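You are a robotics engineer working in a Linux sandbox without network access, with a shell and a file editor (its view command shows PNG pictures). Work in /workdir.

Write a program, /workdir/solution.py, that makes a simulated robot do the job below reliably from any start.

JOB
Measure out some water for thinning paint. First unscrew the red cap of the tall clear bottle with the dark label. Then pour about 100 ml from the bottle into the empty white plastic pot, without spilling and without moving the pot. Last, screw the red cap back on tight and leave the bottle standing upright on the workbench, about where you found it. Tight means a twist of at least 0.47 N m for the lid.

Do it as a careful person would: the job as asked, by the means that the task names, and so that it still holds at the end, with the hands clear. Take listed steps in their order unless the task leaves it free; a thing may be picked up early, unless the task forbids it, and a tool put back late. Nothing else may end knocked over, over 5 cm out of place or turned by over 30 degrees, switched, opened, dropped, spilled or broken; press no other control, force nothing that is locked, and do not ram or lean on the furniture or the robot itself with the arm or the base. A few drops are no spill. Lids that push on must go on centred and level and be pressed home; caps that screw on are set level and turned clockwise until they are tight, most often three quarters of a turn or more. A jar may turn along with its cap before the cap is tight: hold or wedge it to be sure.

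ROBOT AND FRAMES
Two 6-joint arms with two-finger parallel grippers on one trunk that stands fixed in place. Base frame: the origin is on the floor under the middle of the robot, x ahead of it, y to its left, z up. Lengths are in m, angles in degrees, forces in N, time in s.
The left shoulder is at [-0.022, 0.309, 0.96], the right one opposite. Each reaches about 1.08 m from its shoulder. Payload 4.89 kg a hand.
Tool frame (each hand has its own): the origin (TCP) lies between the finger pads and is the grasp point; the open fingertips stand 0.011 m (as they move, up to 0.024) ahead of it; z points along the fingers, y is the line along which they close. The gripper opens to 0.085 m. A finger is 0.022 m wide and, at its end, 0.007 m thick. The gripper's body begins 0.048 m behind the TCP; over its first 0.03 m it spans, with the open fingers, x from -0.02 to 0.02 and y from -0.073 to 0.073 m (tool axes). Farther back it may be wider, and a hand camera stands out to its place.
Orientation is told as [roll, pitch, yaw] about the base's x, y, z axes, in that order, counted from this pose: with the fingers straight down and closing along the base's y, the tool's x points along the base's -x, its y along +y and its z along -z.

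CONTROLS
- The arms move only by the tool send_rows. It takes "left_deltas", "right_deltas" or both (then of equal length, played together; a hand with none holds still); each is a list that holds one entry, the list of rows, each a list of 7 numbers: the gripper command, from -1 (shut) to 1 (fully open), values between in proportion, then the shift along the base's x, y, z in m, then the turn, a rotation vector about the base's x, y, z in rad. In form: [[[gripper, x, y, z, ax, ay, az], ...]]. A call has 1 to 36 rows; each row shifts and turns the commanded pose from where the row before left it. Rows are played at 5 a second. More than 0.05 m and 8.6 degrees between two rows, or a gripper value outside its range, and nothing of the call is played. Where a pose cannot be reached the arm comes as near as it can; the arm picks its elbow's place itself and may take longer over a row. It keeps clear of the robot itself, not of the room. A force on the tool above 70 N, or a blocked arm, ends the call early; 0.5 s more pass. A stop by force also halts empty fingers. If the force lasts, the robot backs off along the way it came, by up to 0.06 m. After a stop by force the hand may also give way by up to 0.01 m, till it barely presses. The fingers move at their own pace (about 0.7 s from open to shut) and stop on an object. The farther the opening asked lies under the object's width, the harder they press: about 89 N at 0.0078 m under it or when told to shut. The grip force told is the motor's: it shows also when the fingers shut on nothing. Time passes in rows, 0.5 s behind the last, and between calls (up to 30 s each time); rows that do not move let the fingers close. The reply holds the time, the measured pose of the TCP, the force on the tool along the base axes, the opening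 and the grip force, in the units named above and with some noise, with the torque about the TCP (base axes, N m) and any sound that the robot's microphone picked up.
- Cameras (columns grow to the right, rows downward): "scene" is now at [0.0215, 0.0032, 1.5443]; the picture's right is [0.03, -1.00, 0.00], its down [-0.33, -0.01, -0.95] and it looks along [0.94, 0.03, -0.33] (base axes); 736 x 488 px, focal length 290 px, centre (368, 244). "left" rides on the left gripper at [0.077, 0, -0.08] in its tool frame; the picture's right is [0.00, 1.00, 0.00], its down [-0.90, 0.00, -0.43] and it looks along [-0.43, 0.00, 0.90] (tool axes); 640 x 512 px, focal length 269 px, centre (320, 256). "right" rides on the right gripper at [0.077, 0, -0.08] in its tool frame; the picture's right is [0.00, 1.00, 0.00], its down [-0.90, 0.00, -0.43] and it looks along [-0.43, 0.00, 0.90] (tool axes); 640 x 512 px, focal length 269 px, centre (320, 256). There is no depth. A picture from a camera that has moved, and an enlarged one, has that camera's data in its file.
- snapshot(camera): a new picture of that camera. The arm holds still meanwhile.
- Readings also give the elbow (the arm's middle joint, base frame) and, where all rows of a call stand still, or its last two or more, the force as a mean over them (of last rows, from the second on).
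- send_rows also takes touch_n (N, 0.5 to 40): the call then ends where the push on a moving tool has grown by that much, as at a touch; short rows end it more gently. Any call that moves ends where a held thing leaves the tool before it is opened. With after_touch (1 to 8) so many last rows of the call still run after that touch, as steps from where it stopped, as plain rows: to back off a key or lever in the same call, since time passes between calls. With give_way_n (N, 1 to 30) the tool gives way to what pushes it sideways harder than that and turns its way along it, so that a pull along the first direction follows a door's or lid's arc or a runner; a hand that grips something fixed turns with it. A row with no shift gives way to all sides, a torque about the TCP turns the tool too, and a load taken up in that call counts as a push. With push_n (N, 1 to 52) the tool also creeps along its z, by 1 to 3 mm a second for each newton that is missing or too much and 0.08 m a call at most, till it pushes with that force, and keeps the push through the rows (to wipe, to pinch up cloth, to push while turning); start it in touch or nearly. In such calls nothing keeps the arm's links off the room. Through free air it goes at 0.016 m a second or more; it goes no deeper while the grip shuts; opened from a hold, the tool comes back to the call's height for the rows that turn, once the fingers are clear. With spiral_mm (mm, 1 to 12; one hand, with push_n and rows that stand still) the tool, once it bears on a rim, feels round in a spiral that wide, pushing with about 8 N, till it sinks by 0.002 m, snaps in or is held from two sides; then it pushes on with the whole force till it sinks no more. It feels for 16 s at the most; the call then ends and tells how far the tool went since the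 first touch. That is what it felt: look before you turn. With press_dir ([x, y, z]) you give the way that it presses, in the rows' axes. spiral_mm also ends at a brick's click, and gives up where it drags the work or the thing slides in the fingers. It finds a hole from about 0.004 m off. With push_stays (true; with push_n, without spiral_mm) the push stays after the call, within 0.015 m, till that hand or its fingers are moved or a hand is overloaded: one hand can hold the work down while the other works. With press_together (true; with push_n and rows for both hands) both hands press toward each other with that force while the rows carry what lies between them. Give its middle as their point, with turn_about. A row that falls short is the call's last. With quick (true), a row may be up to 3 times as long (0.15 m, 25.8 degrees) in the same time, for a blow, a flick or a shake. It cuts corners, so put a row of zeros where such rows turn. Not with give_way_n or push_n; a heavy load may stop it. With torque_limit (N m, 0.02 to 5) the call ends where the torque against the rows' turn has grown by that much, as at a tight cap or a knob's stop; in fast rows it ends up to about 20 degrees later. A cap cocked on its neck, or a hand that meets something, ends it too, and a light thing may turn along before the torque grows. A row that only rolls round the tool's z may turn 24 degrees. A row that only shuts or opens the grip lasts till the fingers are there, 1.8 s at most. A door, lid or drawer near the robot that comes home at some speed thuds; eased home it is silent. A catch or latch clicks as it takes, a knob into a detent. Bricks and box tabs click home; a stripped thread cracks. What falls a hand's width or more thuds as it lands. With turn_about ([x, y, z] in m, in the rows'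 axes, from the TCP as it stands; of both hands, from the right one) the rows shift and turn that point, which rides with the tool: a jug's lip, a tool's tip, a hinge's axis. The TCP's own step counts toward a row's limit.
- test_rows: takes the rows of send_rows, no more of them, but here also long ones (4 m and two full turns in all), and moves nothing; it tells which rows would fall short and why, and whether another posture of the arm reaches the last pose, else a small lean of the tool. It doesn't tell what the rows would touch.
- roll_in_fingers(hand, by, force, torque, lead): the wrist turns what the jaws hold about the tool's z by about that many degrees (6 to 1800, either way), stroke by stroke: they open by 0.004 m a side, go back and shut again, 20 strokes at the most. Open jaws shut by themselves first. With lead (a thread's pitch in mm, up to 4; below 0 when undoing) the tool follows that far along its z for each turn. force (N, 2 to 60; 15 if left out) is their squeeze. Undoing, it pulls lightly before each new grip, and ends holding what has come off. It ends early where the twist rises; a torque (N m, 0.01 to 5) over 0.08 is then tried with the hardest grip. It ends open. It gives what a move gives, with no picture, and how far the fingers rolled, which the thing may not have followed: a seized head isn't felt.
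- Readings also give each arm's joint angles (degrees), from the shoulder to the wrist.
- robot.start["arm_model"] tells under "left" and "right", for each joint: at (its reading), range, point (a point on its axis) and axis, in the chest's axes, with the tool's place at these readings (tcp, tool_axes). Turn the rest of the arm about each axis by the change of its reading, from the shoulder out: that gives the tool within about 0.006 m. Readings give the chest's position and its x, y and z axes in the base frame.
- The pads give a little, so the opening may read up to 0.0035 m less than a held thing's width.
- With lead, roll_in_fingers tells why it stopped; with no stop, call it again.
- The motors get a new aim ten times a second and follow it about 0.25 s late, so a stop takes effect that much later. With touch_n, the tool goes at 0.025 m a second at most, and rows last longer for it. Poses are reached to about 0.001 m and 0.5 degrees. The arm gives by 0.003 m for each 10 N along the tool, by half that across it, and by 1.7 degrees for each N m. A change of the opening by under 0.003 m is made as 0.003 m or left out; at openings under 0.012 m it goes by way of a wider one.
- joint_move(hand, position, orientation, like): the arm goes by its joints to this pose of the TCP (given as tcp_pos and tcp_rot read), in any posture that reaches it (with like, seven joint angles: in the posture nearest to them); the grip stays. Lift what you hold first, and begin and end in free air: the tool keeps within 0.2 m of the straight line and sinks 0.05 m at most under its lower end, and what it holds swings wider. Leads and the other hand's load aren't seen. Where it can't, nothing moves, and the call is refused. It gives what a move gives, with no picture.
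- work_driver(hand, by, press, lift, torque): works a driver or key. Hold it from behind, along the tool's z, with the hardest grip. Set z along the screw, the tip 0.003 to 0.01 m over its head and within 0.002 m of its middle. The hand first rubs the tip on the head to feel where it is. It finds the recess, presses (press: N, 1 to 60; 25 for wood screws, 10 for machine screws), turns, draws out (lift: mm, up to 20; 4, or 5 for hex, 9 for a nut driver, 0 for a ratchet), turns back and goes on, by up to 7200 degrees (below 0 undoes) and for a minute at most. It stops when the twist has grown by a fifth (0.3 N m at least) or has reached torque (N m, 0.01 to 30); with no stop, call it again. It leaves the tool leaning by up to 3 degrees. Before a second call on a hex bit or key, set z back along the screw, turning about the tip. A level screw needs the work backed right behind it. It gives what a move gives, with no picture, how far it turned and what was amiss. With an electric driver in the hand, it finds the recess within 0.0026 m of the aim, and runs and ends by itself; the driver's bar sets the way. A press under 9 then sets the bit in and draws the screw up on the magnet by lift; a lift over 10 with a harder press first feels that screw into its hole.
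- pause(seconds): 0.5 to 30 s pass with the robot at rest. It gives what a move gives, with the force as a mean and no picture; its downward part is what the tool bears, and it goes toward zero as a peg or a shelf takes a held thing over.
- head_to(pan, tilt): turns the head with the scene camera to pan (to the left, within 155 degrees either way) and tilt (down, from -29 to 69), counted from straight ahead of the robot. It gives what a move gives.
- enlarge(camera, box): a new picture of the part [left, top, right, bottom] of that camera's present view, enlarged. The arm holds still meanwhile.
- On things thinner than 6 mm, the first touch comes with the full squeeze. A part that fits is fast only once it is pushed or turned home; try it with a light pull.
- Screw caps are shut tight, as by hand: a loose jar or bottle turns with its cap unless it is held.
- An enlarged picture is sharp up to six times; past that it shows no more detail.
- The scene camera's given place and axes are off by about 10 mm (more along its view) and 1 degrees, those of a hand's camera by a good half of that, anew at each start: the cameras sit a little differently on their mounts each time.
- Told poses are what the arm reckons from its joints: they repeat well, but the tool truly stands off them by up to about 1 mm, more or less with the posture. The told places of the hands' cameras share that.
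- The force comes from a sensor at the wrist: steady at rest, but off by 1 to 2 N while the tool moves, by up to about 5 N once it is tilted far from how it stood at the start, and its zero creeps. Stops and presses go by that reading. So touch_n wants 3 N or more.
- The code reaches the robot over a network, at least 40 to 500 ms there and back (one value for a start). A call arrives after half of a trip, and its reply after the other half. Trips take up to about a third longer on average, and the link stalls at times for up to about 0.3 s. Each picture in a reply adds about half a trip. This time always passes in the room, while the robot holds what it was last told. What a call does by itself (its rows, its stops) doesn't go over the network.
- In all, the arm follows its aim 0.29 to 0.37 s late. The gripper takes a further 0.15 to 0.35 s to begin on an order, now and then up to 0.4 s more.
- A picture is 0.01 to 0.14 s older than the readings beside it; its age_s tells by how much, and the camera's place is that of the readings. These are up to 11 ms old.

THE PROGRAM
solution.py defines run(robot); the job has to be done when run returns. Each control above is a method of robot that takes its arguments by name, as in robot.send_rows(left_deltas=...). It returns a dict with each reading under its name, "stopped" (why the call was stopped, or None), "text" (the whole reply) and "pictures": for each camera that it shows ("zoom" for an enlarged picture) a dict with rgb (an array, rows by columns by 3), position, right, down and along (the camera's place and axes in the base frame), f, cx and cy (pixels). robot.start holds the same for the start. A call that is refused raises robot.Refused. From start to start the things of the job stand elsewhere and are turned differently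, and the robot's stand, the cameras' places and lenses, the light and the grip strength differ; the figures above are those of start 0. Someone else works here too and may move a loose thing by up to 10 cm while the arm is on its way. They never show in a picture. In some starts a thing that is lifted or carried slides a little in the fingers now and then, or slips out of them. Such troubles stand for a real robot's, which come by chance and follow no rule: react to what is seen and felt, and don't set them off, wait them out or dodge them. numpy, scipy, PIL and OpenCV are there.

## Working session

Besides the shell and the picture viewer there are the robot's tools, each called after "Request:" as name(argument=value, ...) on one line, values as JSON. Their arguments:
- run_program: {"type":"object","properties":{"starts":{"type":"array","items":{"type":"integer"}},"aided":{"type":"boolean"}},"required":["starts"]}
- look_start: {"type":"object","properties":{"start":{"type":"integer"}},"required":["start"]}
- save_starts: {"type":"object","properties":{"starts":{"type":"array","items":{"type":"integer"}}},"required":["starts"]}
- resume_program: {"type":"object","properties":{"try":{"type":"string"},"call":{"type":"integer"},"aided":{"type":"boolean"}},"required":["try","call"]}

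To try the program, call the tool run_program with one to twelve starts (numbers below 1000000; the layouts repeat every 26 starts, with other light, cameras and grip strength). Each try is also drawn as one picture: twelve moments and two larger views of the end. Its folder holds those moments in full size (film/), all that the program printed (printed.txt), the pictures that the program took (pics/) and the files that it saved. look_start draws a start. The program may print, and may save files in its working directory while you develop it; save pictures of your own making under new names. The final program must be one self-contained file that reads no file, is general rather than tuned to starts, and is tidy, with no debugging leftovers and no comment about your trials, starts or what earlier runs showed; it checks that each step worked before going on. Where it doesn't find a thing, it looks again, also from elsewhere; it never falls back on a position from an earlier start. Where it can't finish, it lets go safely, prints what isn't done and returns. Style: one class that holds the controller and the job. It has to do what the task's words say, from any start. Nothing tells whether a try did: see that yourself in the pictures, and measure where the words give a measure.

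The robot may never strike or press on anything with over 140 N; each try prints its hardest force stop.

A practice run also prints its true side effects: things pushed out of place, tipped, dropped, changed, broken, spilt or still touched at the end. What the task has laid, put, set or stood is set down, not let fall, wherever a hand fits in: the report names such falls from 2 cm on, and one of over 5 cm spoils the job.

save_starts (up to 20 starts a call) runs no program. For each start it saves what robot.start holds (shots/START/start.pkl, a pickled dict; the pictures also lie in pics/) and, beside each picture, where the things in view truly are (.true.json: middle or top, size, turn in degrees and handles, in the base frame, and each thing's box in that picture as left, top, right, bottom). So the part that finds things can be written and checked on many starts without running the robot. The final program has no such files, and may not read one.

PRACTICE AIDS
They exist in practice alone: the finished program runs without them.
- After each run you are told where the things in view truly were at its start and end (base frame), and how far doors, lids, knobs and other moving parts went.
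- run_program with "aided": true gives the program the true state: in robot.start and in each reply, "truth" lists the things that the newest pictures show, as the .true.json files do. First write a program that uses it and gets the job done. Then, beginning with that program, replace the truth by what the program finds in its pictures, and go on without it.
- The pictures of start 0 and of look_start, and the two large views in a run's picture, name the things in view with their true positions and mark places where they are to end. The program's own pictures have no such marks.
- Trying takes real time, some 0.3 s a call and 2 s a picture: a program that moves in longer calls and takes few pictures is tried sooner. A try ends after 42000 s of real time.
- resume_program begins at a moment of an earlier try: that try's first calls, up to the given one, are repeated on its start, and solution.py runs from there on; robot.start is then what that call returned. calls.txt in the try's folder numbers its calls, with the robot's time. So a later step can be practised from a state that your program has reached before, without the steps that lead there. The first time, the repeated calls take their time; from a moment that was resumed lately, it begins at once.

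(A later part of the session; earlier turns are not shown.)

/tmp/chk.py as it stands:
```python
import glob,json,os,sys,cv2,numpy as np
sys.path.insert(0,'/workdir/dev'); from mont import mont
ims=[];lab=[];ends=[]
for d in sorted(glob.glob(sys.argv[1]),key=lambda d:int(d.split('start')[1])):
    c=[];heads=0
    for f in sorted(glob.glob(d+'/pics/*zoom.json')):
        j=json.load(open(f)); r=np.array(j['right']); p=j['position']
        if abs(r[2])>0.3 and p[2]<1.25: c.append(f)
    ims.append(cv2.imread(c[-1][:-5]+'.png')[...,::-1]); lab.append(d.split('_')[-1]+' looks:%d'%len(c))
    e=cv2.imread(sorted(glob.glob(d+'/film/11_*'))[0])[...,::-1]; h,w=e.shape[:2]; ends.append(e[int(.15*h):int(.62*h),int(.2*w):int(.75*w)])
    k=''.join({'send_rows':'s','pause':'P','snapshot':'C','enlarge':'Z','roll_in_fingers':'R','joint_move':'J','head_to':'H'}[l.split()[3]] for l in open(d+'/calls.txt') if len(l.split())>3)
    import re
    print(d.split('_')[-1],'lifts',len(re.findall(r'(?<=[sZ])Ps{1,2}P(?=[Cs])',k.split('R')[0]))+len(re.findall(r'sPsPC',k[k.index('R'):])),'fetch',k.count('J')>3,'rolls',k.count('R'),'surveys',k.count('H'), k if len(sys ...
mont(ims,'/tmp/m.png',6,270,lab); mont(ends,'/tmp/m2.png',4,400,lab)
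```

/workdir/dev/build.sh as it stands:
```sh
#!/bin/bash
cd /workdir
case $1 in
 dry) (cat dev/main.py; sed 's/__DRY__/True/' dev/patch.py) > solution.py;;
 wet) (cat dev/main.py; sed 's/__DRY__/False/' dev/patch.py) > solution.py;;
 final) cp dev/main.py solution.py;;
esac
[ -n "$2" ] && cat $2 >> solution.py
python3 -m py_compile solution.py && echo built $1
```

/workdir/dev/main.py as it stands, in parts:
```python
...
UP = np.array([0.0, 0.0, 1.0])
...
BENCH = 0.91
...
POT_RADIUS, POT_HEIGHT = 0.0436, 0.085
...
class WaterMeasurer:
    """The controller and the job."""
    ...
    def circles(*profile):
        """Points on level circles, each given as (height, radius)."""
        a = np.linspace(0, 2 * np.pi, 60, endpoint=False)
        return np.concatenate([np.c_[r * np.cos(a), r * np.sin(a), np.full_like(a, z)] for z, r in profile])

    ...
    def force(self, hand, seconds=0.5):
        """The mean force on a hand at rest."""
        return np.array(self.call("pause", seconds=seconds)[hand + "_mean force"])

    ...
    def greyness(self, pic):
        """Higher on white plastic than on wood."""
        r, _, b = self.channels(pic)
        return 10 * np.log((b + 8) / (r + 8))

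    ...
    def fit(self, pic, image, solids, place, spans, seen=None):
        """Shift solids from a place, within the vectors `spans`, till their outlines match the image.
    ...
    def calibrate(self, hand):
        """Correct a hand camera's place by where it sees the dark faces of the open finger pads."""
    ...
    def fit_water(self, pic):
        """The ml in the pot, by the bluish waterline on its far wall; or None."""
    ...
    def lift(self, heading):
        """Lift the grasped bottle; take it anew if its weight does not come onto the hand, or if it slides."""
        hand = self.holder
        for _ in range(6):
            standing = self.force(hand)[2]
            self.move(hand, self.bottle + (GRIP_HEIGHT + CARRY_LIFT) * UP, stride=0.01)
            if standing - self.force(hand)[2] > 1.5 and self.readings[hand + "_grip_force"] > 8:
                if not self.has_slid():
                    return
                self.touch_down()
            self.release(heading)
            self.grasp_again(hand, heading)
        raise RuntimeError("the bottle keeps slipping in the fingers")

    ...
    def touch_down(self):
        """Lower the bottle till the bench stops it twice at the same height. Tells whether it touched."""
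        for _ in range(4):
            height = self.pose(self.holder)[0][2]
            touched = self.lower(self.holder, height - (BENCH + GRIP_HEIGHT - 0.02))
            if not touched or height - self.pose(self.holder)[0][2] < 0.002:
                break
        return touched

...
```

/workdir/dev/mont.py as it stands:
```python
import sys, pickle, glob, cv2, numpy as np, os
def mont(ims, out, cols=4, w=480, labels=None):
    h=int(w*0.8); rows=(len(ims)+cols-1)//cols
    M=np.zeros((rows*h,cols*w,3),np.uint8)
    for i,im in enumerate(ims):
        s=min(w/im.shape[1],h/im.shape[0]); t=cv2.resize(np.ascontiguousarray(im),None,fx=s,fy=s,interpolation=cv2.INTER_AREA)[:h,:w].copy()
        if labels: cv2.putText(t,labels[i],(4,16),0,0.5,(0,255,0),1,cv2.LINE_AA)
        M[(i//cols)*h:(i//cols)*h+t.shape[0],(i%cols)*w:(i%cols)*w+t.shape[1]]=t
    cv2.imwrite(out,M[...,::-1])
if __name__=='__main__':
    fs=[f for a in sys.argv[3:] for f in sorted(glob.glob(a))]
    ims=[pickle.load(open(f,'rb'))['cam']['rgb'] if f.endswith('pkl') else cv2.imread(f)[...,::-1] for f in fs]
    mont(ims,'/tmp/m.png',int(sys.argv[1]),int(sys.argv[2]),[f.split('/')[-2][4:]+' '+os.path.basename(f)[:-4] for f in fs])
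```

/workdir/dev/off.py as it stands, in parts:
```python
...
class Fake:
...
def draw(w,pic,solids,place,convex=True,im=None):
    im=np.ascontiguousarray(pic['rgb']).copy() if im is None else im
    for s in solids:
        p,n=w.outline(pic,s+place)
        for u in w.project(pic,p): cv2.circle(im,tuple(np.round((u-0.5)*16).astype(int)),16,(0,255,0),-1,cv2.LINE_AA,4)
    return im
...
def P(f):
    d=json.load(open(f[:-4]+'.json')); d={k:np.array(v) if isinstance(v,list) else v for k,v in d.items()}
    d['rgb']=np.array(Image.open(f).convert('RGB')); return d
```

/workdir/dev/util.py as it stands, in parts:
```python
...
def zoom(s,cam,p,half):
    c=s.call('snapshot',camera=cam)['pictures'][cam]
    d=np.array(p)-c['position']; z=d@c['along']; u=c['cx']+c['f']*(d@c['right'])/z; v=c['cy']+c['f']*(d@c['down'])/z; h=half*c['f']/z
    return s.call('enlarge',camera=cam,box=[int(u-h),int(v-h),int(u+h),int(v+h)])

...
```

Request:
resume_program(try="021_start4162", call=119, aided=true)

```text
start 4162: the program ran to its end; ended at 263 s after 10 calls; force stops 0; side effects: spirit is still touched; spirit/cap is still touched; picture: runs/022_start4162/film.png
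truly, at the start (base frame, m): deionised water bottle middle [0.83, -0.25, 1.031], turned -90.0 degrees; mixing pot middle [0.85, 0.1, 0.953], turned -90.0 degrees
truly, at the end (base frame, m): deionised water bottle middle [0.567, -0.096, 1.053], turned -96.0 degrees; mixing pot middle [0.85, 0.1, 0.953], turned -90.0 degrees; lid middle [0.564, -0.093, 1.167], turned 48.0 degrees
truly, parts that move: fixings drawer slides from 0 (shut) to 340 (open) mm: 0 at the start, 0 to 0 on the way, 0 at the end; driver trigger slides from 0 (shut) to 8 (open) mm: -0 at the start, -0 to -0 on the way, -0 at the end; driver chuck turns from 0 (shut) to 360 (open) degrees: -0 at the start, -0 to -0 on the way, -0 at the end; abrasives drawer slides from 0 (shut) to 340 (open) mm: 0 at the start, 0 to 0 on the way, 0 at the end
['fingers rolled: 555.0', 'stopped: the twist at the wrist rose to the torque asked for']
0 yaw 26.1 Tz 0.02 [('dei', -96.0, 1.053, 2), ('lid', 40.0, 1.167, 2)]
0 yaw 26.1 Tz 0.01 [('dei', -96.0, 1.053, 2), ('lid', 40.0, 1.167, 2)]
1.5 yaw 26.9 Tz -0.27 [('dei', -95.0, 1.053, 2), ('lid', 40.0, 1.167, 2)]
1.5 yaw 27.6 Tz -0.7 [('dei', -95.0, 1.053, 2), ('lid', 41.0, 1.167, 2)]
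1.5 yaw 28.7 Tz -0.86 [('dei', -95.0, 1.053, 2), ('lid', 42.0, 1.167, 2)]
1.5 yaw 30.2 Tz -0.84 [('dei', -95.0, 1.053, 2), ('lid', 43.0, 1.167, 2)]
1.5 yaw 31.8 Tz -0.85 [('dei', -95.0, 1.053, 2), ('lid', 44.0, 1.167, 2)]
1.5 yaw 33.3 Tz -0.89 [('dei', -96.0, 1.053, 2), ('lid', 46.0, 1.167, 2)]
1.5 yaw 35.1 Tz -0.83 [('dei', -96.0, 1.053, 2), ('lid', 47.0, 1.167, 2)]
1.5 yaw 36.2 Tz -0.8 [('dei', -96.0, 1.053, 2), ('lid', 48.0, 1.167, 2)]
```

```bash
cd /workdir && dev/build.sh final && cmp solution.py dev/main.py && echo restored
```

```text
built final
restored
```

View /tmp/m.png

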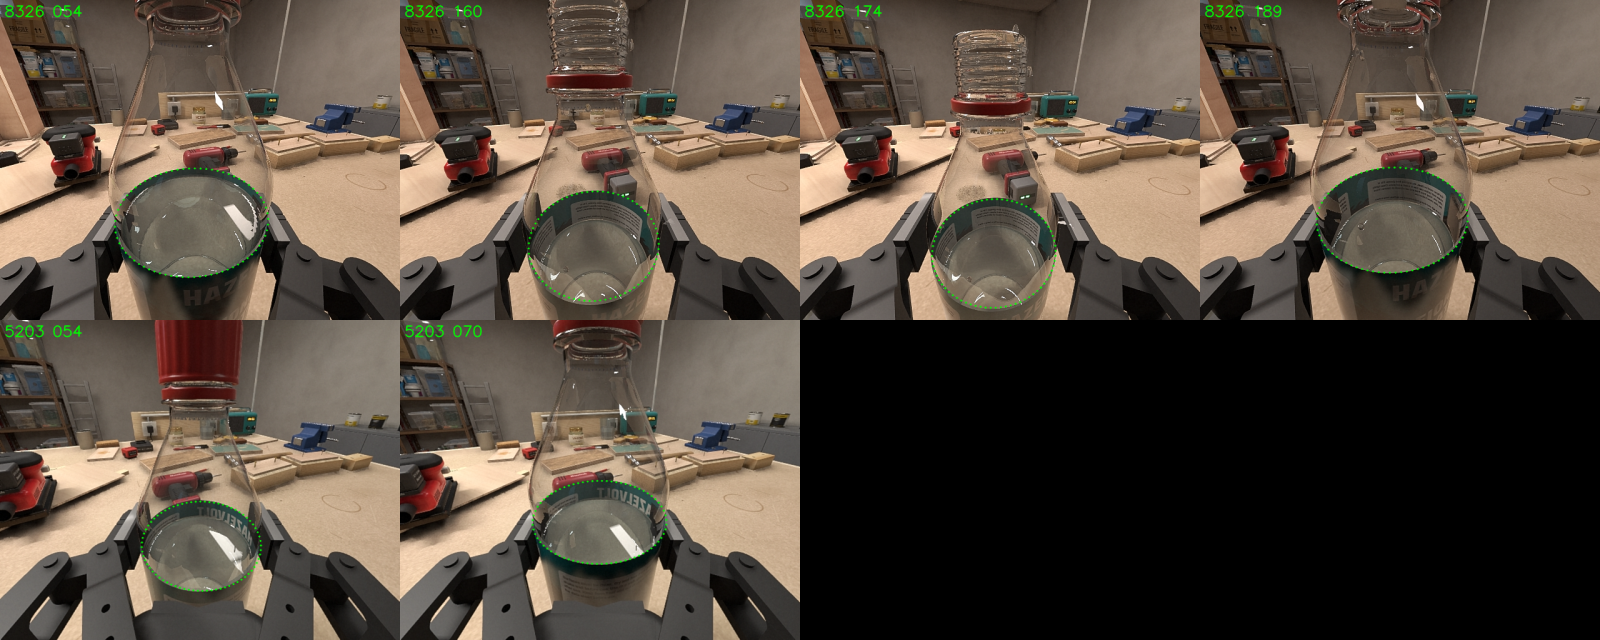

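```bash
cd /workdir && cp dev/main.py dev/main_v15.py && python3 - <<'E'
s=open('dev/main.py').read()
a='''        hand = self.holder
        for _ in range(4):
            standing = self.force(hand)[2]
'''
assert s.count(a)==1
open('dev/main.py','w').write(s.replace(a,a.replace('range(4)','range(6)')))
print([26*k+l for k,l in zip((700,913,1207,1530,2011,2444,3003,3590,4101,4777,5320,6006),(12,13,14,15,17,19,20,21,22,23,24,25))])
E
dev/build.sh final && diff dev/main_v15.py solution.py
```

```text
[18212, 23751, 31396, 39795, 52303, 63563, 78098, 93361, 106648, 124225, 138344, 156181]
built final
577c577
<         for _ in range(4):
---
>         for _ in range(6):
```

Request:
run_program(starts=[18212,23751,31396,39795,52303,63563,78098,93361,106648,124225,138344,156181])

```text
start 18212: the program ran to its end; ended at 318 s after 174 calls; force stops 0; side effects: none; picture: runs/023_start18212/film.png
truly, at the start (base frame, m): deionised water bottle middle [1.04, -0.262, 1.031], turned 109.0 degrees; mixing pot middle [0.896, 0.164, 0.953], turned 73.0 degrees
truly, at the end (base frame, m): deionised water bottle middle [1.041, -0.262, 1.031], turned 100.0 degrees; mixing pot middle [0.896, 0.164, 0.953], turned 73.0 degrees
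truly, parts that move: driver trigger slides from 0 (shut) to 8 (open) mm: -0 at the start, -0 to -0 on the way, -0 at the end; fixings drawer slides from 0 (shut) to 340 (open) mm: 0 at the start, 0 to 0 on the way, 0 at the end; tools drawer slides from 0 (shut) to 340 (open) mm: 0 at the start, 0 to 0 on the way, 0 at the end; first screw slides from 0 (shut) to 18 (open) mm: 0 at the start, 0 to 0 on the way, 0 at the end; second screw slides from 0 (shut) to 18 (open) mm: 0 at the start, 0 to 0 on the way, 0 at the end; driver chuck turns from 0 (shut) to 360 (open) degrees: -0 at the start, -0 to -0 on the way, -0 at the end; abrasives drawer slides from 0 (shut) to 340 (open) mm: 0 at the start, 0 to 0 on the way, 0 at the end
done: 97 ml poured, cap tight, bottle back in its place

start 23751: the program ran to its end; ended at 337 s after 177 calls; force stops 0; side effects: none; picture: runs/023_start23751/film.png
truly, at the start (base frame, m): deionised water bottle middle [0.788, -0.359, 1.031], turned -109.0 degrees; mixing pot middle [0.753, 0.169, 0.953], turned 6.0 degrees
truly, at the end (base frame, m): deionised water bottle middle [0.788, -0.36, 1.031], turned -118.0 degrees; mixing pot middle [0.753, 0.169, 0.953], turned 6.0 degrees
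truly, parts that move: driver trigger slides from 0 (shut) to 8 (open) mm: -0 at the start, -0 to -0 on the way, -0 at the end; tools drawer slides from 0 (shut) to 340 (open) mm: 0 at the start, 0 to 0 on the way, 0 at the end; driver chuck turns from 0 (shut) to 360 (open) degrees: -0 at the start, -0 to -0 on the way, -0 at the end; fixings drawer slides from 0 (shut) to 340 (open) mm: 0 at the start, 0 to 0 on the way, 0 at the end; first screw slides from 0 (shut) to 18 (open) mm: 0 at the start, 0 to 0 on the way, 0 at the end; abrasives drawer slides from 0 (shut) to 340 (open) mm: 0 at the start, 0 to 0 on the way, 0 at the end
done: 99 ml poured, cap tight, bottle back in its place

start 31396: the program ran to its end; ended at 298 s after 139 calls; force stops 0; side effects: none; picture: runs/023_start31396/film.png
truly, at the start (base frame, m): deionised water bottle middle [0.826, -0.067, 1.031], turned -164.0 degrees; mixing pot middle [0.801, 0.17, 0.953], turned -66.0 degrees; lid middle [0.826, -0.067, 1.145], turned -164.0 degrees
truly, at the end (base frame, m): deionised water bottle middle [0.847, -0.076, 1.031], turned -160.0 degrees; mixing pot middle [0.801, 0.17, 0.953], turned -66.0 degrees; lid middle [0.847, -0.076, 1.146], turned -78.0 degrees
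truly, parts that move: fixings drawer slides from 0 (shut) to 340 (open) mm: 0 at the start, 0 to 0 on the way, 0 at the end; driver trigger slides from 0 (shut) to 8 (open) mm: -0 at the start, -0 to -0 on the way, -0 at the end; driver chuck turns from 0 (shut) to 360 (open) degrees: -0 at the start, -0 to -0 on the way, -0 at the end; sander switch slides from 0 (shut) to 14 (open) mm: -0 at the start, -0 to -0 on the way, -0 at the end; abrasives drawer slides from 0 (shut) to 340 (open) mm: 0 at the start, 0 to 0 on the way, 0 at the end
done: 102 ml poured, cap tight, bottle back in its place

start 39795: the program ran to its end; ended at 219 s after 120 calls; force stops 0; side effects: none; picture: runs/023_start39795/film.png
truly, at the start (base frame, m): deionised water bottle middle [0.891, -0.056, 1.031], turned -121.0 degrees; mixing pot middle [0.905, 0.174, 0.953], turned 2.0 degrees
truly, at the end (base frame, m): deionised water bottle middle [0.895, -0.059, 1.031], turned -125.0 degrees; mixing pot middle [0.905, 0.174, 0.953], turned 2.0 degrees
truly, parts that move: fixings drawer slides from 0 (shut) to 340 (open) mm: 0 at the start, 0 to 0 on the way, 0 at the end; driver trigger slides from 0 (shut) to 8 (open) mm: -0 at the start, -0 to -0 on the way, -0 at the end; driver chuck turns from 0 (shut) to 360 (open) degrees: -0 at the start, -0 to -0 on the way, -0 at the end; abrasives drawer slides from 0 (shut) to 340 (open) mm: 0 at the start, 0 to 0 on the way, 0 at the end
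done: 97 ml poured, cap tight, bottle back in its place

start 52303: the program ran to its end; ended at 227 s after 127 calls; force stops 0; side effects: none; picture: runs/023_start52303/film.png
truly, at the start (base frame, m): deionised water bottle middle [0.704, -0.274, 1.031], turned -5.0 degrees; mixing pot middle [0.735, 0.068, 0.953], turned 2.0 degrees; lid middle [0.704, -0.274, 1.145], turned -5.0 degrees
truly, at the end (base frame, m): deionised water bottle middle [0.714, -0.283, 1.031], turned 5.0 degrees; mixing pot middle [0.735, 0.068, 0.953], turned 3.0 degrees; lid middle [0.714, -0.283, 1.146], turned 85.0 degrees
truly, parts that move: fixings drawer slides from 0 (shut) to 340 (open) mm: 0 at the start, 0 to 0 on the way, 0 at the end; driver trigger slides from 0 (shut) to 8 (open) mm: -0 at the start, -0 to -0 on the way, -0 at the end; driver chuck turns from 0 (shut) to 360 (open) degrees: -0 at the start, -0 to -0 on the way, -0 at the end; abrasives drawer slides from 0 (shut) to 340 (open) mm: 0 at the start, 0 to 0 on the way, 0 at the end; sander switch slides from 0 (shut) to 14 (open) mm: -0 at the start, -0 to -0 on the way, -0 at the end
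done: 96 ml poured, cap tight, bottle back in its place

start 63563: the program ran to its end; ended at 273 s after 125 calls; force stops 0; side effects: none; picture: runs/023_start63563/film.png
truly, at the start (base frame, m): deionised water bottle middle [0.881, -0.05, 1.031], turned 40.0 degrees; mixing pot middle [0.837, 0.297, 0.953], turned 60.0 degrees
truly, at the end (base frame, m): deionised water bottle middle [0.878, -0.048, 1.031], turned 26.0 degrees; mixing pot middle [0.837, 0.297, 0.953], turned 60.0 degrees
truly, parts that move: fixings drawer slides from 0 (shut) to 340 (open) mm: 0 at the start, 0 to 0 on the way, 0 at the end; driver trigger slides from 0 (shut) to 8 (open) mm: -0 at the start, -0 to -0 on the way, -0 at the end; driver chuck turns from 0 (shut) to 360 (open) degrees: -0 at the start, -0 to -0 on the way, -0 at the end; abrasives drawer slides from 0 (shut) to 340 (open) mm: 0 at the start, 0 to 0 on the way, 0 at the end
done: 101 ml poured, cap tight, bottle back in its place

start 78098: the program ran to its end; ended at 281 s after 161 calls; force stops 0; side effects: none; picture: runs/023_start78098/film.png
truly, at the start (base frame, m): deionised water bottle middle [0.73, -0.344, 1.031], turned -8.0 degrees; mixing pot middle [0.788, 0.162, 0.953], turned 159.0 degrees; lid middle [0.73, -0.344, 1.145], turned -8.0 degrees
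truly, at the end (base frame, m): deionised water bottle middle [0.733, -0.345, 1.031], turned -1.0 degrees; mixing pot middle [0.788, 0.162, 0.953], turned 159.0 degrees; lid middle [0.733, -0.345, 1.146], turned 82.0 degrees
truly, parts that move: tools drawer slides from 0 (shut) to 340 (open) mm: 0 at the start, 0 to 0 on the way, 0 at the end; first screw slides from 0 (shut) to 18 (open) mm: 0 at the start, 0 to 0 on the way, 0 at the end; second screw slides from 0 (shut) to 18 (open) mm: 0 at the start, 0 to 0 on the way, 0 at the end; fixings drawer slides from 0 (shut) to 340 (open) mm: 0 at the start, 0 to 0 on the way, 0 at the end; driver trigger slides from 0 (shut) to 8 (open) mm: -0 at the start, -0 to -0 on the way, -0 at the end; driver chuck turns from 0 (shut) to 360 (open) degrees: -0 at the start, -0 to -0 on the way, -0 at the end; sander switch slides from 0 (shut) to 14 (open) mm: -0 at the start, -0 to -0 on the way, -0 at the end; abrasives drawer slides from 0 (shut) to 340 (open) mm: 0 at the start, 0 to 0 on the way, 0 at the end
done: 97 ml poured, cap tight, bottle back in its place

start 93361: the program ran to its end; ended at 258 s after 150 calls; force stops 0; side effects: none; picture: runs/023_start93361/film.png
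truly, at the start (base frame, m): deionised water bottle middle [0.956, 0.001, 1.031], turned -140.0 degrees; mixing pot middle [0.855, 0.148, 0.953], turned -22.0 degrees
truly, at the end (base frame, m): deionised water bottle middle [0.952, 0.004, 1.031], turned -147.0 degrees; mixing pot middle [0.855, 0.148, 0.953], turned -22.0 degrees
truly, parts that move: fixings drawer slides from 0 (shut) to 340 (open) mm: 0 at the start, 0 to 0 on the way, 0 at the end; driver trigger slides from 0 (shut) to 8 (open) mm: -0 at the start, -0 to -0 on the way, -0 at the end; driver chuck turns from 0 (shut) to 360 (open) degrees: -0 at the start, -0 to -0 on the way, -0 at the end; sander switch slides from 0 (shut) to 14 (open) mm: -0 at the start, -0 to -0 on the way, -0 at the end; first screw slides from 0 (shut) to 18 (open) mm: 0 at the start, 0 to 0 on the way, 0 at the end; abrasives drawer slides from 0 (shut) to 340 (open) mm: 0 at the start, 0 to 0 on the way, 0 at the end
the waterline is not seen in the pot; going by the weight
the waterline is not seen in the pot; going by the weight
done: 97 ml poured, cap tight, bottle back in its place

start 106648: the program ran to its end; ended at 244 s after 126 calls; force stops 0; side effects: none; picture: runs/023_start106648/film.png
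truly, at the start (base frame, m): deionised water bottle middle [0.766, 0.011, 1.031], turned 76.0 degrees; mixing pot middle [0.842, 0.172, 0.953], turned -54.0 degrees; lid middle [0.766, 0.011, 1.145], turned 76.0 degrees
truly, at the end (base frame, m): deionised water bottle middle [0.762, 0.013, 1.031], turned 84.0 degrees; mixing pot middle [0.842, 0.172, 0.953], turned -54.0 degrees; lid middle [0.762, 0.013, 1.145], turned 161.0 degrees
truly, parts that move: fixings drawer slides from 0 (shut) to 340 (open) mm: 0 at the start, 0 to 0 on the way, 0 at the end; driver trigger slides from 0 (shut) to 8 (open) mm: -0 at the start, -0 to -0 on the way, -0 at the end; driver chuck turns from 0 (shut) to 360 (open) degrees: -0 at the start, -0 to -0 on the way, -0 at the end; abrasives drawer slides from 0 (shut) to 340 (open) mm: 0 at the start, 0 to 0 on the way, 0 at the end
done: 98 ml poured, cap tight, bottle back in its place

start 124225: the program ran to its end; ended at 323 s after 175 calls; force stops 0; side effects: none; picture: runs/023_start124225/film.png
truly, at the start (base frame, m): deionised water bottle middle [0.989, -0.133, 1.031], turned 146.0 degrees; mixing pot middle [0.911, 0.144, 0.953], turned -46.0 degrees
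truly, at the end (base frame, m): deionised water bottle middle [0.989, -0.131, 1.031], turned 140.0 degrees; mixing pot middle [0.911, 0.144, 0.953], turned -46.0 degrees
truly, parts that move: fixings drawer slides from 0 (shut) to 340 (open) mm: 0 at the start, 0 to 0 on the way, 0 at the end; driver chuck turns from 0 (shut) to 360 (open) degrees: -0 at the start, -0 to -0 on the way, -0 at the end; sander switch slides from 0 (shut) to 14 (open) mm: -0 at the start, -0 to -0 on the way, -0 at the end; first screw slides from 0 (shut) to 18 (open) mm: 0 at the start, 0 to 0 on the way, 0 at the end; abrasives drawer slides from 0 (shut) to 340 (open) mm: 0 at the start, 0 to 0 on the way, 0 at the end; driver trigger slides from 0 (shut) to 8 (open) mm: -0 at the start, -0 to -0 on the way, -0 at the end
done: 104 ml poured, cap tight, bottle back in its place

start 138344: the program ran to its end; ended at 314 s after 185 calls; force stops 0; side effects: none; picture: runs/023_start138344/film.png
truly, at the start (base frame, m): deionised water bottle middle [0.894, -0.443, 1.031], turned 4.0 degrees; mixing pot middle [0.882, 0.027, 0.953], turned 40.0 degrees
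truly, at the end (base frame, m): deionised water bottle middle [0.895, -0.445, 1.031], turned 8.0 degrees; mixing pot middle [0.882, 0.027, 0.953], turned 40.0 degrees
truly, parts that move: tools drawer slides from 0 (shut) to 340 (open) mm: 0 at the start, 0 to 0 on the way, 0 at the end; driver trigger slides from 0 (shut) to 8 (open) mm: -0 at the start, -0 to -0 on the way, -0 at the end; driver chuck turns from 0 (shut) to 360 (open) degrees: -0 at the start, -0 to -0 on the way, -0 at the end; first screw slides from 0 (shut) to 18 (open) mm: 0 at the start, 0 to 0 on the way, 0 at the end; second screw slides from 0 (shut) to 18 (open) mm: 0 at the start, 0 to 0 on the way, 0 at the end; fixings drawer slides from 0 (shut) to 340 (open) mm: 0 at the start, 0 to 0 on the way, 0 at the end; abrasives drawer slides from 0 (shut) to 340 (open) mm: 0 at the start, 0 to 0 on the way, 0 at the end
done: 98 ml poured, cap tight, bottle back in its place

start 156181: the program ran to its end; ended at 266 s after 125 calls; force stops 0; side effects: none; picture: runs/023_start156181/film.png
truly, at the start (base frame, m): deionised water bottle middle [0.91, 0.001, 1.031], turned 133.0 degrees; mixing pot middle [0.89, 0.139, 0.953], turned 177.0 degrees
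truly, at the end (base frame, m): deionised water bottle middle [0.909, 0.002, 1.031], turned 125.0 degrees; mixing pot middle [0.89, 0.139, 0.953], turned 177.0 degrees
truly, parts that move: fixings drawer slides from 0 (shut) to 340 (open) mm: 0 at the start, 0 to 0 on the way, 0 at the end; driver trigger slides from 0 (shut) to 8 (open) mm: -0 at the start, -0 to -0 on the way, -0 at the end; driver chuck turns from 0 (shut) to 360 (open) degrees: -0 at the start, -0 to -0 on the way, -0 at the end; sander switch slides from 0 (shut) to 14 (open) mm: -0 at the start, -0 to -0 on the way, -0 at the end; abrasives drawer slides from 0 (shut) to 340 (open) mm: 0 at the start, 0 to 0 on the way, 0 at the end
done: 100 ml poured, cap tight, bottle back in its place
```

```bash
cd /workdir && cmp solution.py dev/main.py && python3 /tmp/chk.py 'runs/023_*' v
```

```text
start18212 lifts 3 fetch True rolls 2 surveys 1 JJJHCZJJsCZZsZsssZPsPCCsssssZsJsCZZsZsssPsPCsCsCZsZsCssRsZsZZsZssZCZssZsPPPPPPsPPPPPPsPPPPPPsPPPPPPssPssZssZCZssZsPsPssZsCsCssZsZZCssssZsRssssCsssssZsJJsCZZsZsssPsPCCsssssZsJ
start23751 lifts 3 fetch True rolls 2 surveys 1 JJJHCZJJsCZZsZsssZPsPCCsssssZsJsCZZsZsssPsPCsCsCZsZsCssRsZsZZsZssZCZssZsPPPPPPsPPPPPPsPPPPPPsPPPPPPsPPPsPssZssZCZssZsPsPssZsCsCssZsZZCssssZsRssssCsssssZsJJsCZZsZsssPsPCCsssssZsJ
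start31396 lifts 1 fetch False rolls 2 surveys 1 JJJHCZsCZZsZsssPsPCsCsCZsZsCsssRsZsZZsZssZCZssZsPPPPPPsPPPPPPsPPPPPPssPssZssZCZssZsPsPssZsCsCssZsZZCssCssZsZZCssCssZsZZCssssZsRssssCsssssZs
start39795 lifts 1 fetch False rolls 2 surveys 1 JJJHCZsCZZsZsssPsPCsCsCZsZsCssssRsZsZZsZssZCZssZsPPPPPPsPPPPPPsPPPPPPssPssZssZCZssZsPPsPssZsCsCssZsZZCssssZRssssCsssssZs
start52303 lifts 1 fetch False rolls 2 surveys 1 JJJHCZsCZZsZsssPsPCsCsCZsZsCssRsZsZZsZssZCZssZsPPPPPPsPPPPPPsPPPPPPssPssZssZCZssZssPssZsCsCssZsZZCssCssZsZZCssssZsRssssCsssssZs
start63563 lifts 1 fetch False rolls 2 surveys 1 JJJHCZsCZZsZsssPsPCsCsCZsZsCssssRsZsZZsZssZsZCZssZsPPPPPPsPPPPPPsPPPPPPsPPPPsPssZssZCZssZssPssZsCsCssZsZZCssssZsRssssCsssssZs
start78098 lifts 3 fetch True rolls 2 surveys 1 JJJHCZJJsCZZsZsssZPsPCCsssssZsJsCZZsZsssPsPCsCsCZsZsCssRsZsZZsZssZCZssZsPPPPPPsPPPPPPsPPsPssZssZCZssZsPsPssZsCsCssZsZZCssssZRssssCsssssZsJJsCZZsZsssPsPCCsssssZsJ
start93361 lifts 2 fetch False rolls 2 surveys 1 JJJHCZsCZZsZsssPsPCsCsCZsZsCssRsZsZZsZssZCZssZsPPPPPPsPPPPPPsPPPPPPsPPPPPPsPPPPPsPssZsZssZCZssZssPssZsZsCCsssssssCsCsssPsPCsCssZsZZCssssZRssssCsssssZs
start106648 lifts 1 fetch False rolls 2 surveys 1 JJJHCZsCZZsZsssPsPCsCsCZsZsCssssRsZsZZsZssZCZssZsPPPPPPsPPPPPPsPPPPPPsPPPPPPssPssZssZCZssZssPssZsCsCssZsZZCssssZsRssssCsssssZs
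start124225 lifts 3 fetch True rolls 2 surveys 1 JJJHCZJJsCZZsZsssZPsPCCsssssZsJsCZZsZsssPsPCsCsCZsZsCssssRsZsZZsZssZCZssZsPPPPPPsPPPPPPsPPPPPPsPPPPPPssPssZssZCZssZsPsPssZsCsCssZsZZCssssZRssssCsssssZsJJsCZZsZsssPsPCCsssssZsJ
start138344 lifts 3 fetch True rolls 2 surveys 1 JJJHCZJJsCZZsZsssZPsPCCsssssZsJsCZZsZsssPsPCsCsCZsZsCssssRsZsZZsZssZCZssZsPPPPPPsPPPPPPsPPPPPPsPPPPPPssPssZssZCZssZsPsPssZsCsCssZsZZCssssZRssssCsssssZsJJsCZZsZsssPsPsssZsssPsPCCsssssZsJ
start156181 lifts 1 fetch False rolls 2 surveys 1 JJJHCZsCZZsZsssPsPCsCsCZsZsCssssRsZsZZsZssZCZssZsPPPPPPsPPPPPPsPPPPPPsPPPPPPssPssZssZCZssZssPssZsCsCssZsZZCssssZRssssCsssssZs
```

View /tmp/m.png

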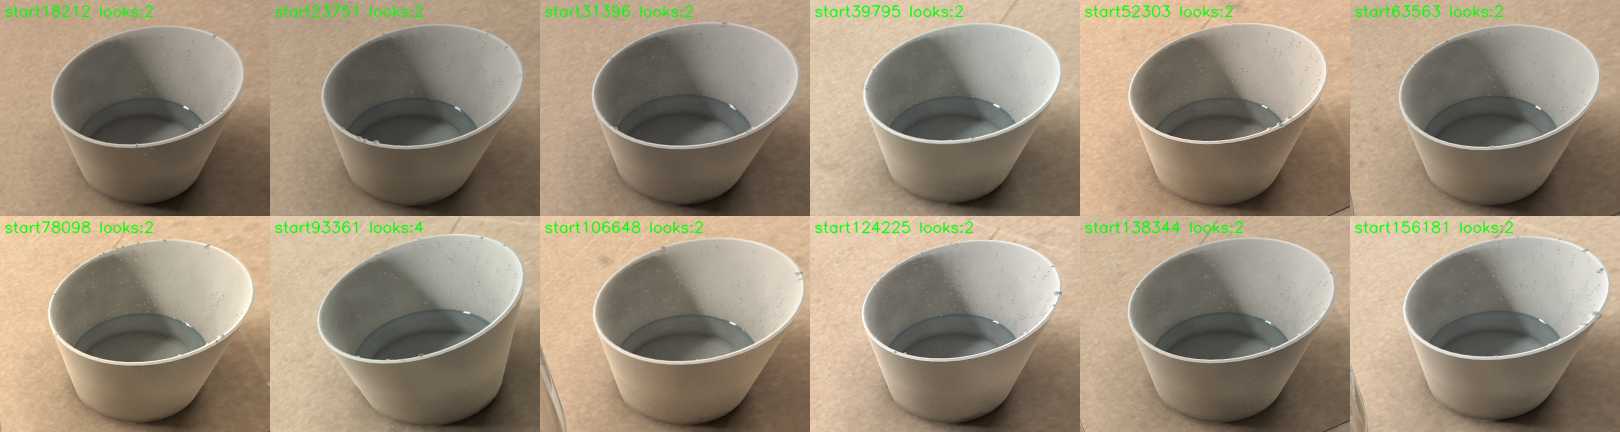

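View /tmp/m2.png

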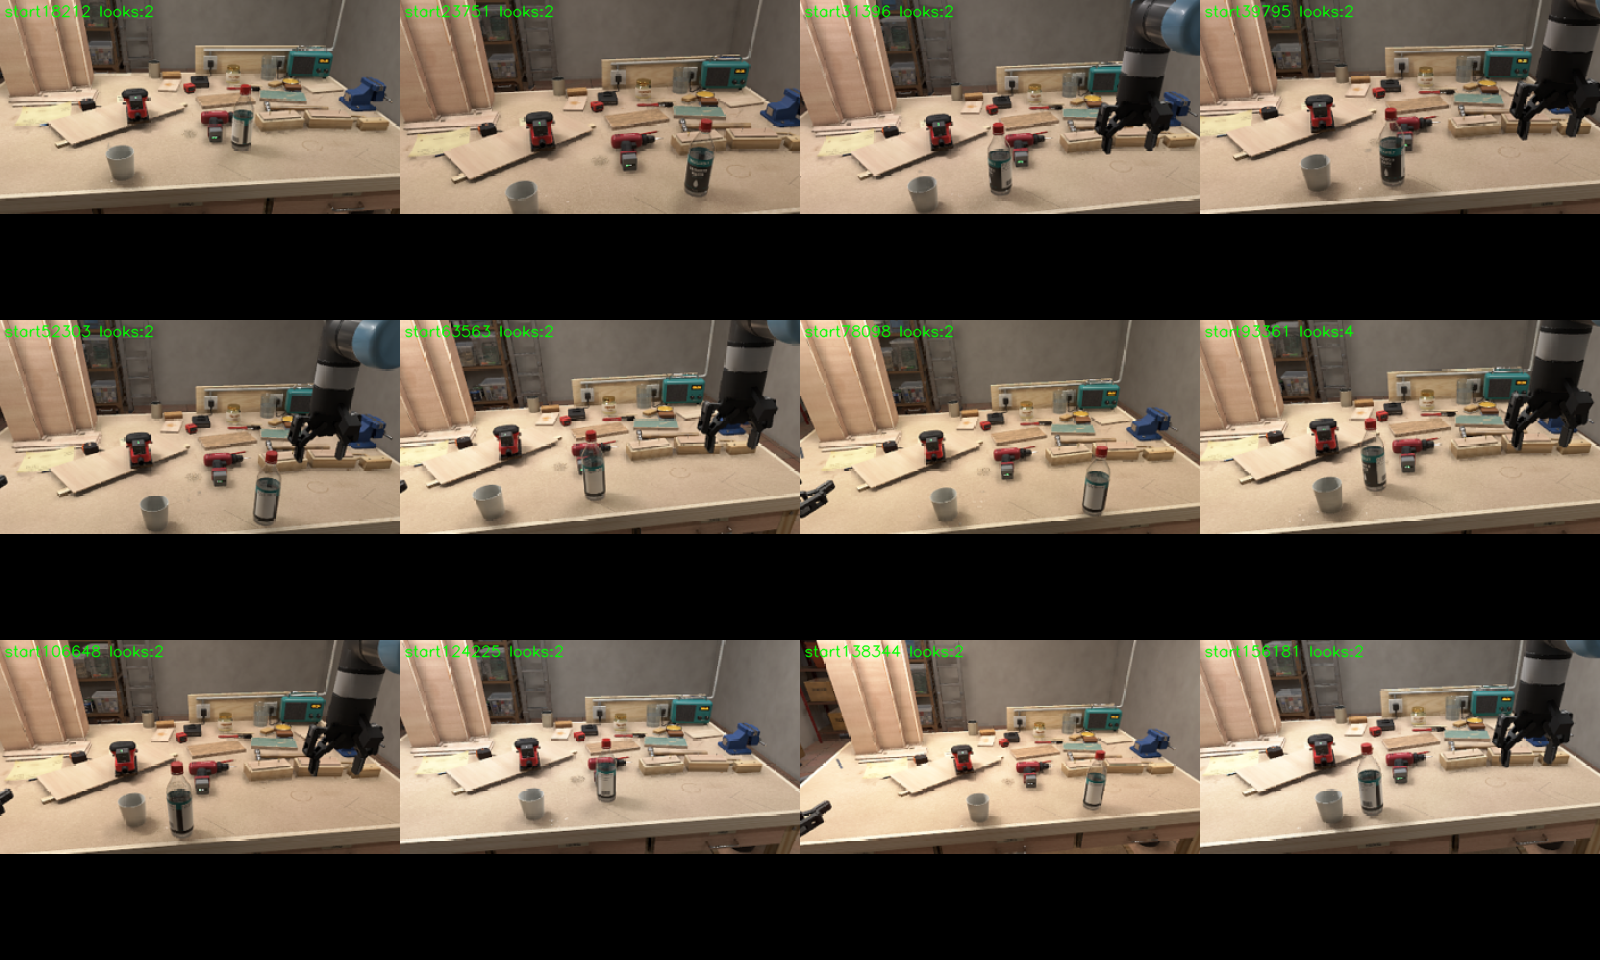

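```bash
cd /workdir && cat > /tmp/a.py <<'E'
exec(open('/workdir/dev/off.py').read())
ims=[];lab=[]
POT={18212:(.896,.164),23751:(.753,.169),31396:(.801,.17),39795:(.905,.174),52303:(.735,.068),63563:(.837,.297),78098:(.788,.162),93361:(.855,.148),106648:(.842,.172),124225:(.911,.144),138344:(.882,.027),156181:(.89,.139)}
for n in POT:
  d=f'runs/023_start{n}'; o=[]
  for f in sorted(glob.glob(d+'/pics/*zoom.png')):
    p=P(f)
    if abs(p['right'][2])>0.3 and p['position'][2]<1.25:
        w=WaterMeasurer(Fake()); w.pot=np.r_[POT[n],BENCH]
        g=w.pot+POT_HEIGHT*UP; rim=w.circles((0,POT_RADIUS))
        pl,s2=w.fit(p,w.greyness(p),[rim],g,0.02*np.eye(3)[:2]); w.pot=pl-POT_HEIGHT*UP; v2=w.fit_water(p)
        q,s3=w.fit(p,w.greyness(p),[rim],g,0.02*np.eye(3)); w.pot=q-POT_HEIGHT*UP; v3=w.fit_water(p)
        o.append('%.2f %s / %.2f dz%.0f %s'%(s2,v2 and round(v2),s3,1000*(q-g)[2],v3 and round(v3)))
        if n==93361: ims.append(draw(w,p,[rim],pl)); lab.append(os.path.basename(f)[:3])
  print(n,' | '.join(o))
for n in (31396,52303):
  fs=sorted(glob.glob(f'runs/023_start{n}/pics/*_left.png'))[-7:]
  print(n,[(os.path.basename(f)[:3],round(float(np.degrees(np.arcsin(P(f)['along'][2])))+25.5,1)) for f in fs])
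  for f in (fs[0],fs[-1]): ims.append(P(f)['rgb']); lab.append(f'{n} '+os.path.basename(f)[:3])
mont(ims,'/tmp/m.png',4,400,lab)
E
python3 /tmp/a.py
```

```text
18212 0.53 73 / 1.00 dz5 80 | 0.51 88 / 1.00 dz6 96
23751 0.99 83 / 1.00 dz1 83 | 0.99 99 / 1.00 dz1 98
31396 0.97 85 / 1.00 dz2 85 | 0.96 102 / 1.00 dz2 102
39795 0.99 68 / 0.99 dz-1 68 | 0.99 97 / 0.99 dz-1 97
52303 0.66 79 / 1.00 dz-4 80 | 0.72 96 / 1.00 dz-4 96
63563 0.60 89 / 1.00 dz-5 88 | 0.60 101 / 1.00 dz-5 100
78098 0.56 81 / 0.99 dz4 84 | 0.58 97 / 1.00 dz4 100
93361 0.36 101 / 1.00 dz9 92 | 0.39 78 / 0.99 dz9 92 | 0.34 121 / 0.99 dz9 110 | 0.39 96 / 0.99 dz9 110
106648 0.96 87 / 1.00 dz2 87 | 0.97 98 / 1.00 dz2 98
124225 0.37 101 / 1.00 dz11 92 | 0.38 114 / 1.00 dz11 104
138344 0.99 73 / 0.99 dz1 73 | 0.99 98 / 0.99 dz1 98
156181 0.57 86 / 0.99 dz4 87 | 0.56 100 / 0.99 dz4 100
31396 [('115', -0.0), ('122', -0.0), ('126', -17.2), ('134', -17.2), ('137', -12.2), ('145', -12.2), ('159', -13.0)]
52303 [('092', -0.0), ('107', -0.3), ('109', 0.2), ('117', 0.2), ('120', -7.5), ('128', -7.8), ('142', -8.2)]
```

View /tmp/m.png

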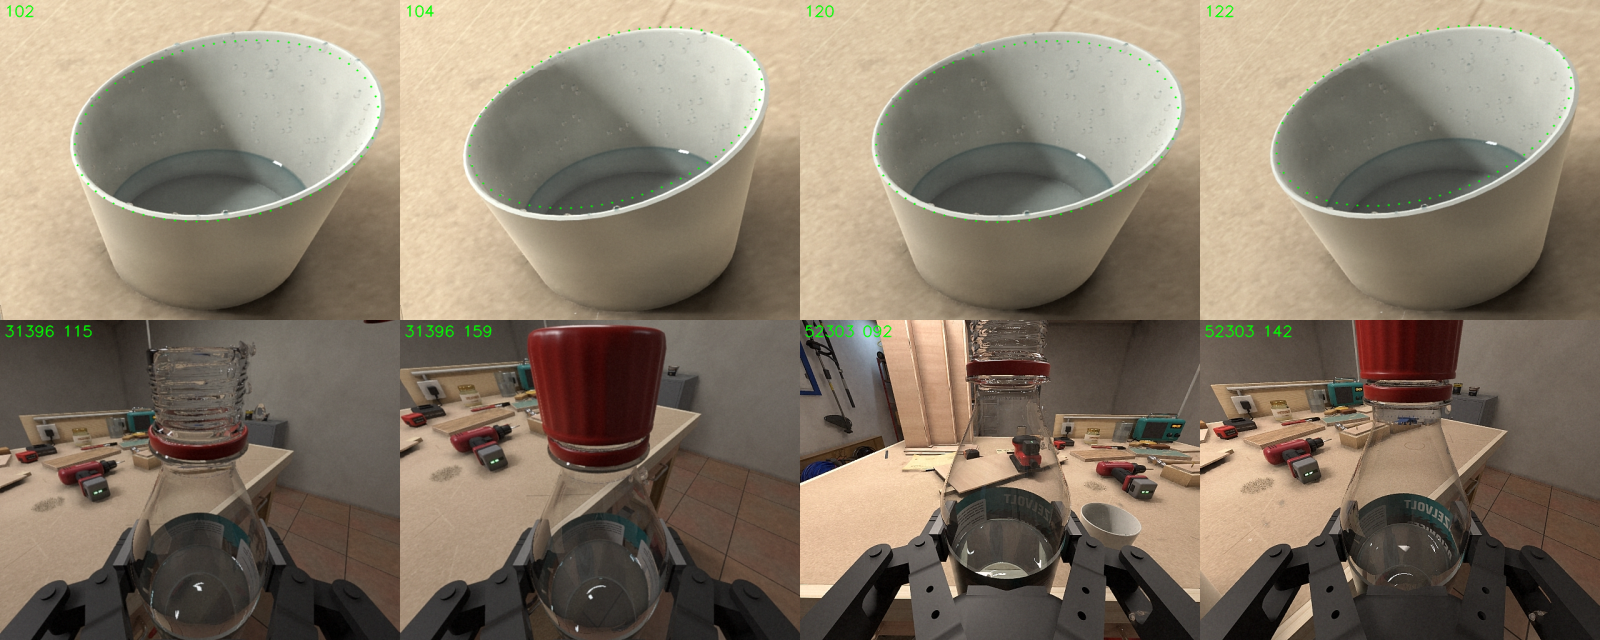

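```bash
cd /workdir && cat > /tmp/lib.py <<'E'
exec(open('/workdir/dev/off.py').read())
C=np.array([[0,1,0],[-0.9,0,-0.43],[-0.43,0,0.9]],float); C/=np.linalg.norm(C,axis=1,keepdims=True)
def frame(p):
    R=np.c_[p['right'],p['down'],p['along']]@C; return p['position']-R@[0.077,0,-0.08],R
def calib(d,hand='left'):
    out=[]
    for f in sorted(glob.glob(d+f'/pics/*_{hand}.png'))[1:2]:
        p=P(f); tcp,R=frame(p); w=WaterMeasurer(Fake()); w.pose=lambda h:(tcp,R); w.robot.cam=p
        q=w.calibrate(hand); out.append((w.sc,R.T@(q['position']-p['position']),f))
    return out[0]
RUNS=sorted(glob.glob('/workdir/runs/018_*')+glob.glob('/workdir/runs/02[013]_*'))
E
cat > /tmp/a.py <<'E'
exec(open('/tmp/lib.py').read())
for d in RUNS:
    a=calib(d); b=calib(d,'right')
    print(d.split('start')[1],'L %.2f'%a[0],np.round(a[1]*1000),' R %.2f'%b[0],np.round(b[1]*1000),end=' ;; ')
print()
fs=sorted(glob.glob('runs/023_start31396/pics/*_left.png'))[1:9]+sorted(glob.glob('runs/023_start93361/pics/*_left.png'))[1:5]
mont([P(f)['rgb'] for f in fs],'/tmp/m.png',4,360,[f.split('start')[1][:5]+' '+os.path.basename(f)[:3] for f in fs])
E
python3 /tmp/a.py
```

```text
16 L 0.85 [-3.  2. 10.]  R 0.86 [-8.  1. -1.] ;; 17 L 0.87 [-1.  4. -1.]  R 0.78 [-1.  4.  1.] ;; 18 L 0.85 [-1.  4. 12.]  R 0.88 [-2.  0.  9.] ;; 19 L 0.96 [  7.  -3. -10.]  R 0.83 [ 1.  5. -4.] ;; 20 L 0.85 [ 2. -3. -1.]  R 0.85 [-5.  2.  4.] ;; 21 L 0.97 [-0. -3. -6.]  R 0.81 [ 0.  2. -3.] ;; 22 L 0.85 [  6.  -1. -10.]  R 0.83 [-7.  5.  5.] ;; 23 L 0.82 [-5. -3. -1.]  R 0.98 [-3.  2.  7.] ;; 24 L 0.84 [ 6. -3. -6.]  R 0.97 [  5.   1. -11.] ;; 25 L 0.94 [-5. -2.  4.]  R 0.85 [2. 0. 4.] ;; 10408 L 0.95 [-1.  2. -1.]  R 0.96 [ 6. -2. -3.] ;; 11449 L 0.79 [ 3.  3. 10.]  R 0.86 [-2. -0.  4.] ;; 12490 L 0.98 [-2.  2. -9.]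  R 0.84 [ 3. -1.  3.] ;; 13531 L 0.86 [-5. -7.  5.]  R 0.87 [-4.  7.  7.] ;; 2600 L 0.93 [3. 2. 8.]  R 0.97 [-2. -6.  0.] ;; 3121 L 0.92 [ 2. -1. -2.]  R 0.82 [ 4. -2. -1.] ;; 4162 L 0.89 [-4.  1. -4.]  R 0.78 [ 1.  1. -4.] ;; 5203 L 0.91 [-4.  0. -1.]  R 0.92 [-5. -0. 14.] ;; 6244 L 0.97 [ -2.  -7. -12.]  R 0.78 [ 1.  1. -3.] ;; 7285 L 0.88 [-9. -4. 11.]  R 0.87 [-7. -5. -0.] ;; 8326 L 0.91 [-4.  4. 11.]  R 0.91 [-4.  3.  1.] ;; 9367 L 0.87 [-2.  1.  7.]  R 0.97 [ 4. -3. -4.] ;; 106648 L 0.91 [-2. -6.  1.]  R 0.77 [ 8.  1. -8.] ;; 124225 L 0.87 [-7.  6. -3.]  R 0.98 [-1. -5.  4.] ;; 138344 L 0.86 [ 1. -3.  1.]  R 0.95 [ 2. -1.  7.] ;; 156181 L 0.96 [-2. -0.  5.]  R 0.83 [3. 1. 3.] ;; 18212 L 0.93 [ 3.  9. -0.]  R 0.97 [ 5.  3. -4.] ;; 23751 L 0.93 [ 3.  1. -2.]  R 0.96 [11.  2. -2.] ;; 31396 L 0.91 [5. 0. 6.]  R 0.85 [-7. -0.  6.] ;; 39795 L 0.86 [ 2.  3. -4.]  R 0.88 [-9.  3.  2.] ;; 52303 L 0.93 [-1. -3. -9.]  R 0.82 [-4.  4.  1.] ;; 63563 L 0.93 [ 8. -3. -4.]  R 0.86 [-5. -3. 16.] ;; 78098 L 0.84 [1. 1. 2.]  R 0.96 [-3. -4.  4.] ;; 93361 L 0.96 [-4. -1.  1.]  R 0.81 [-1.  6.  7.] ;; 
```

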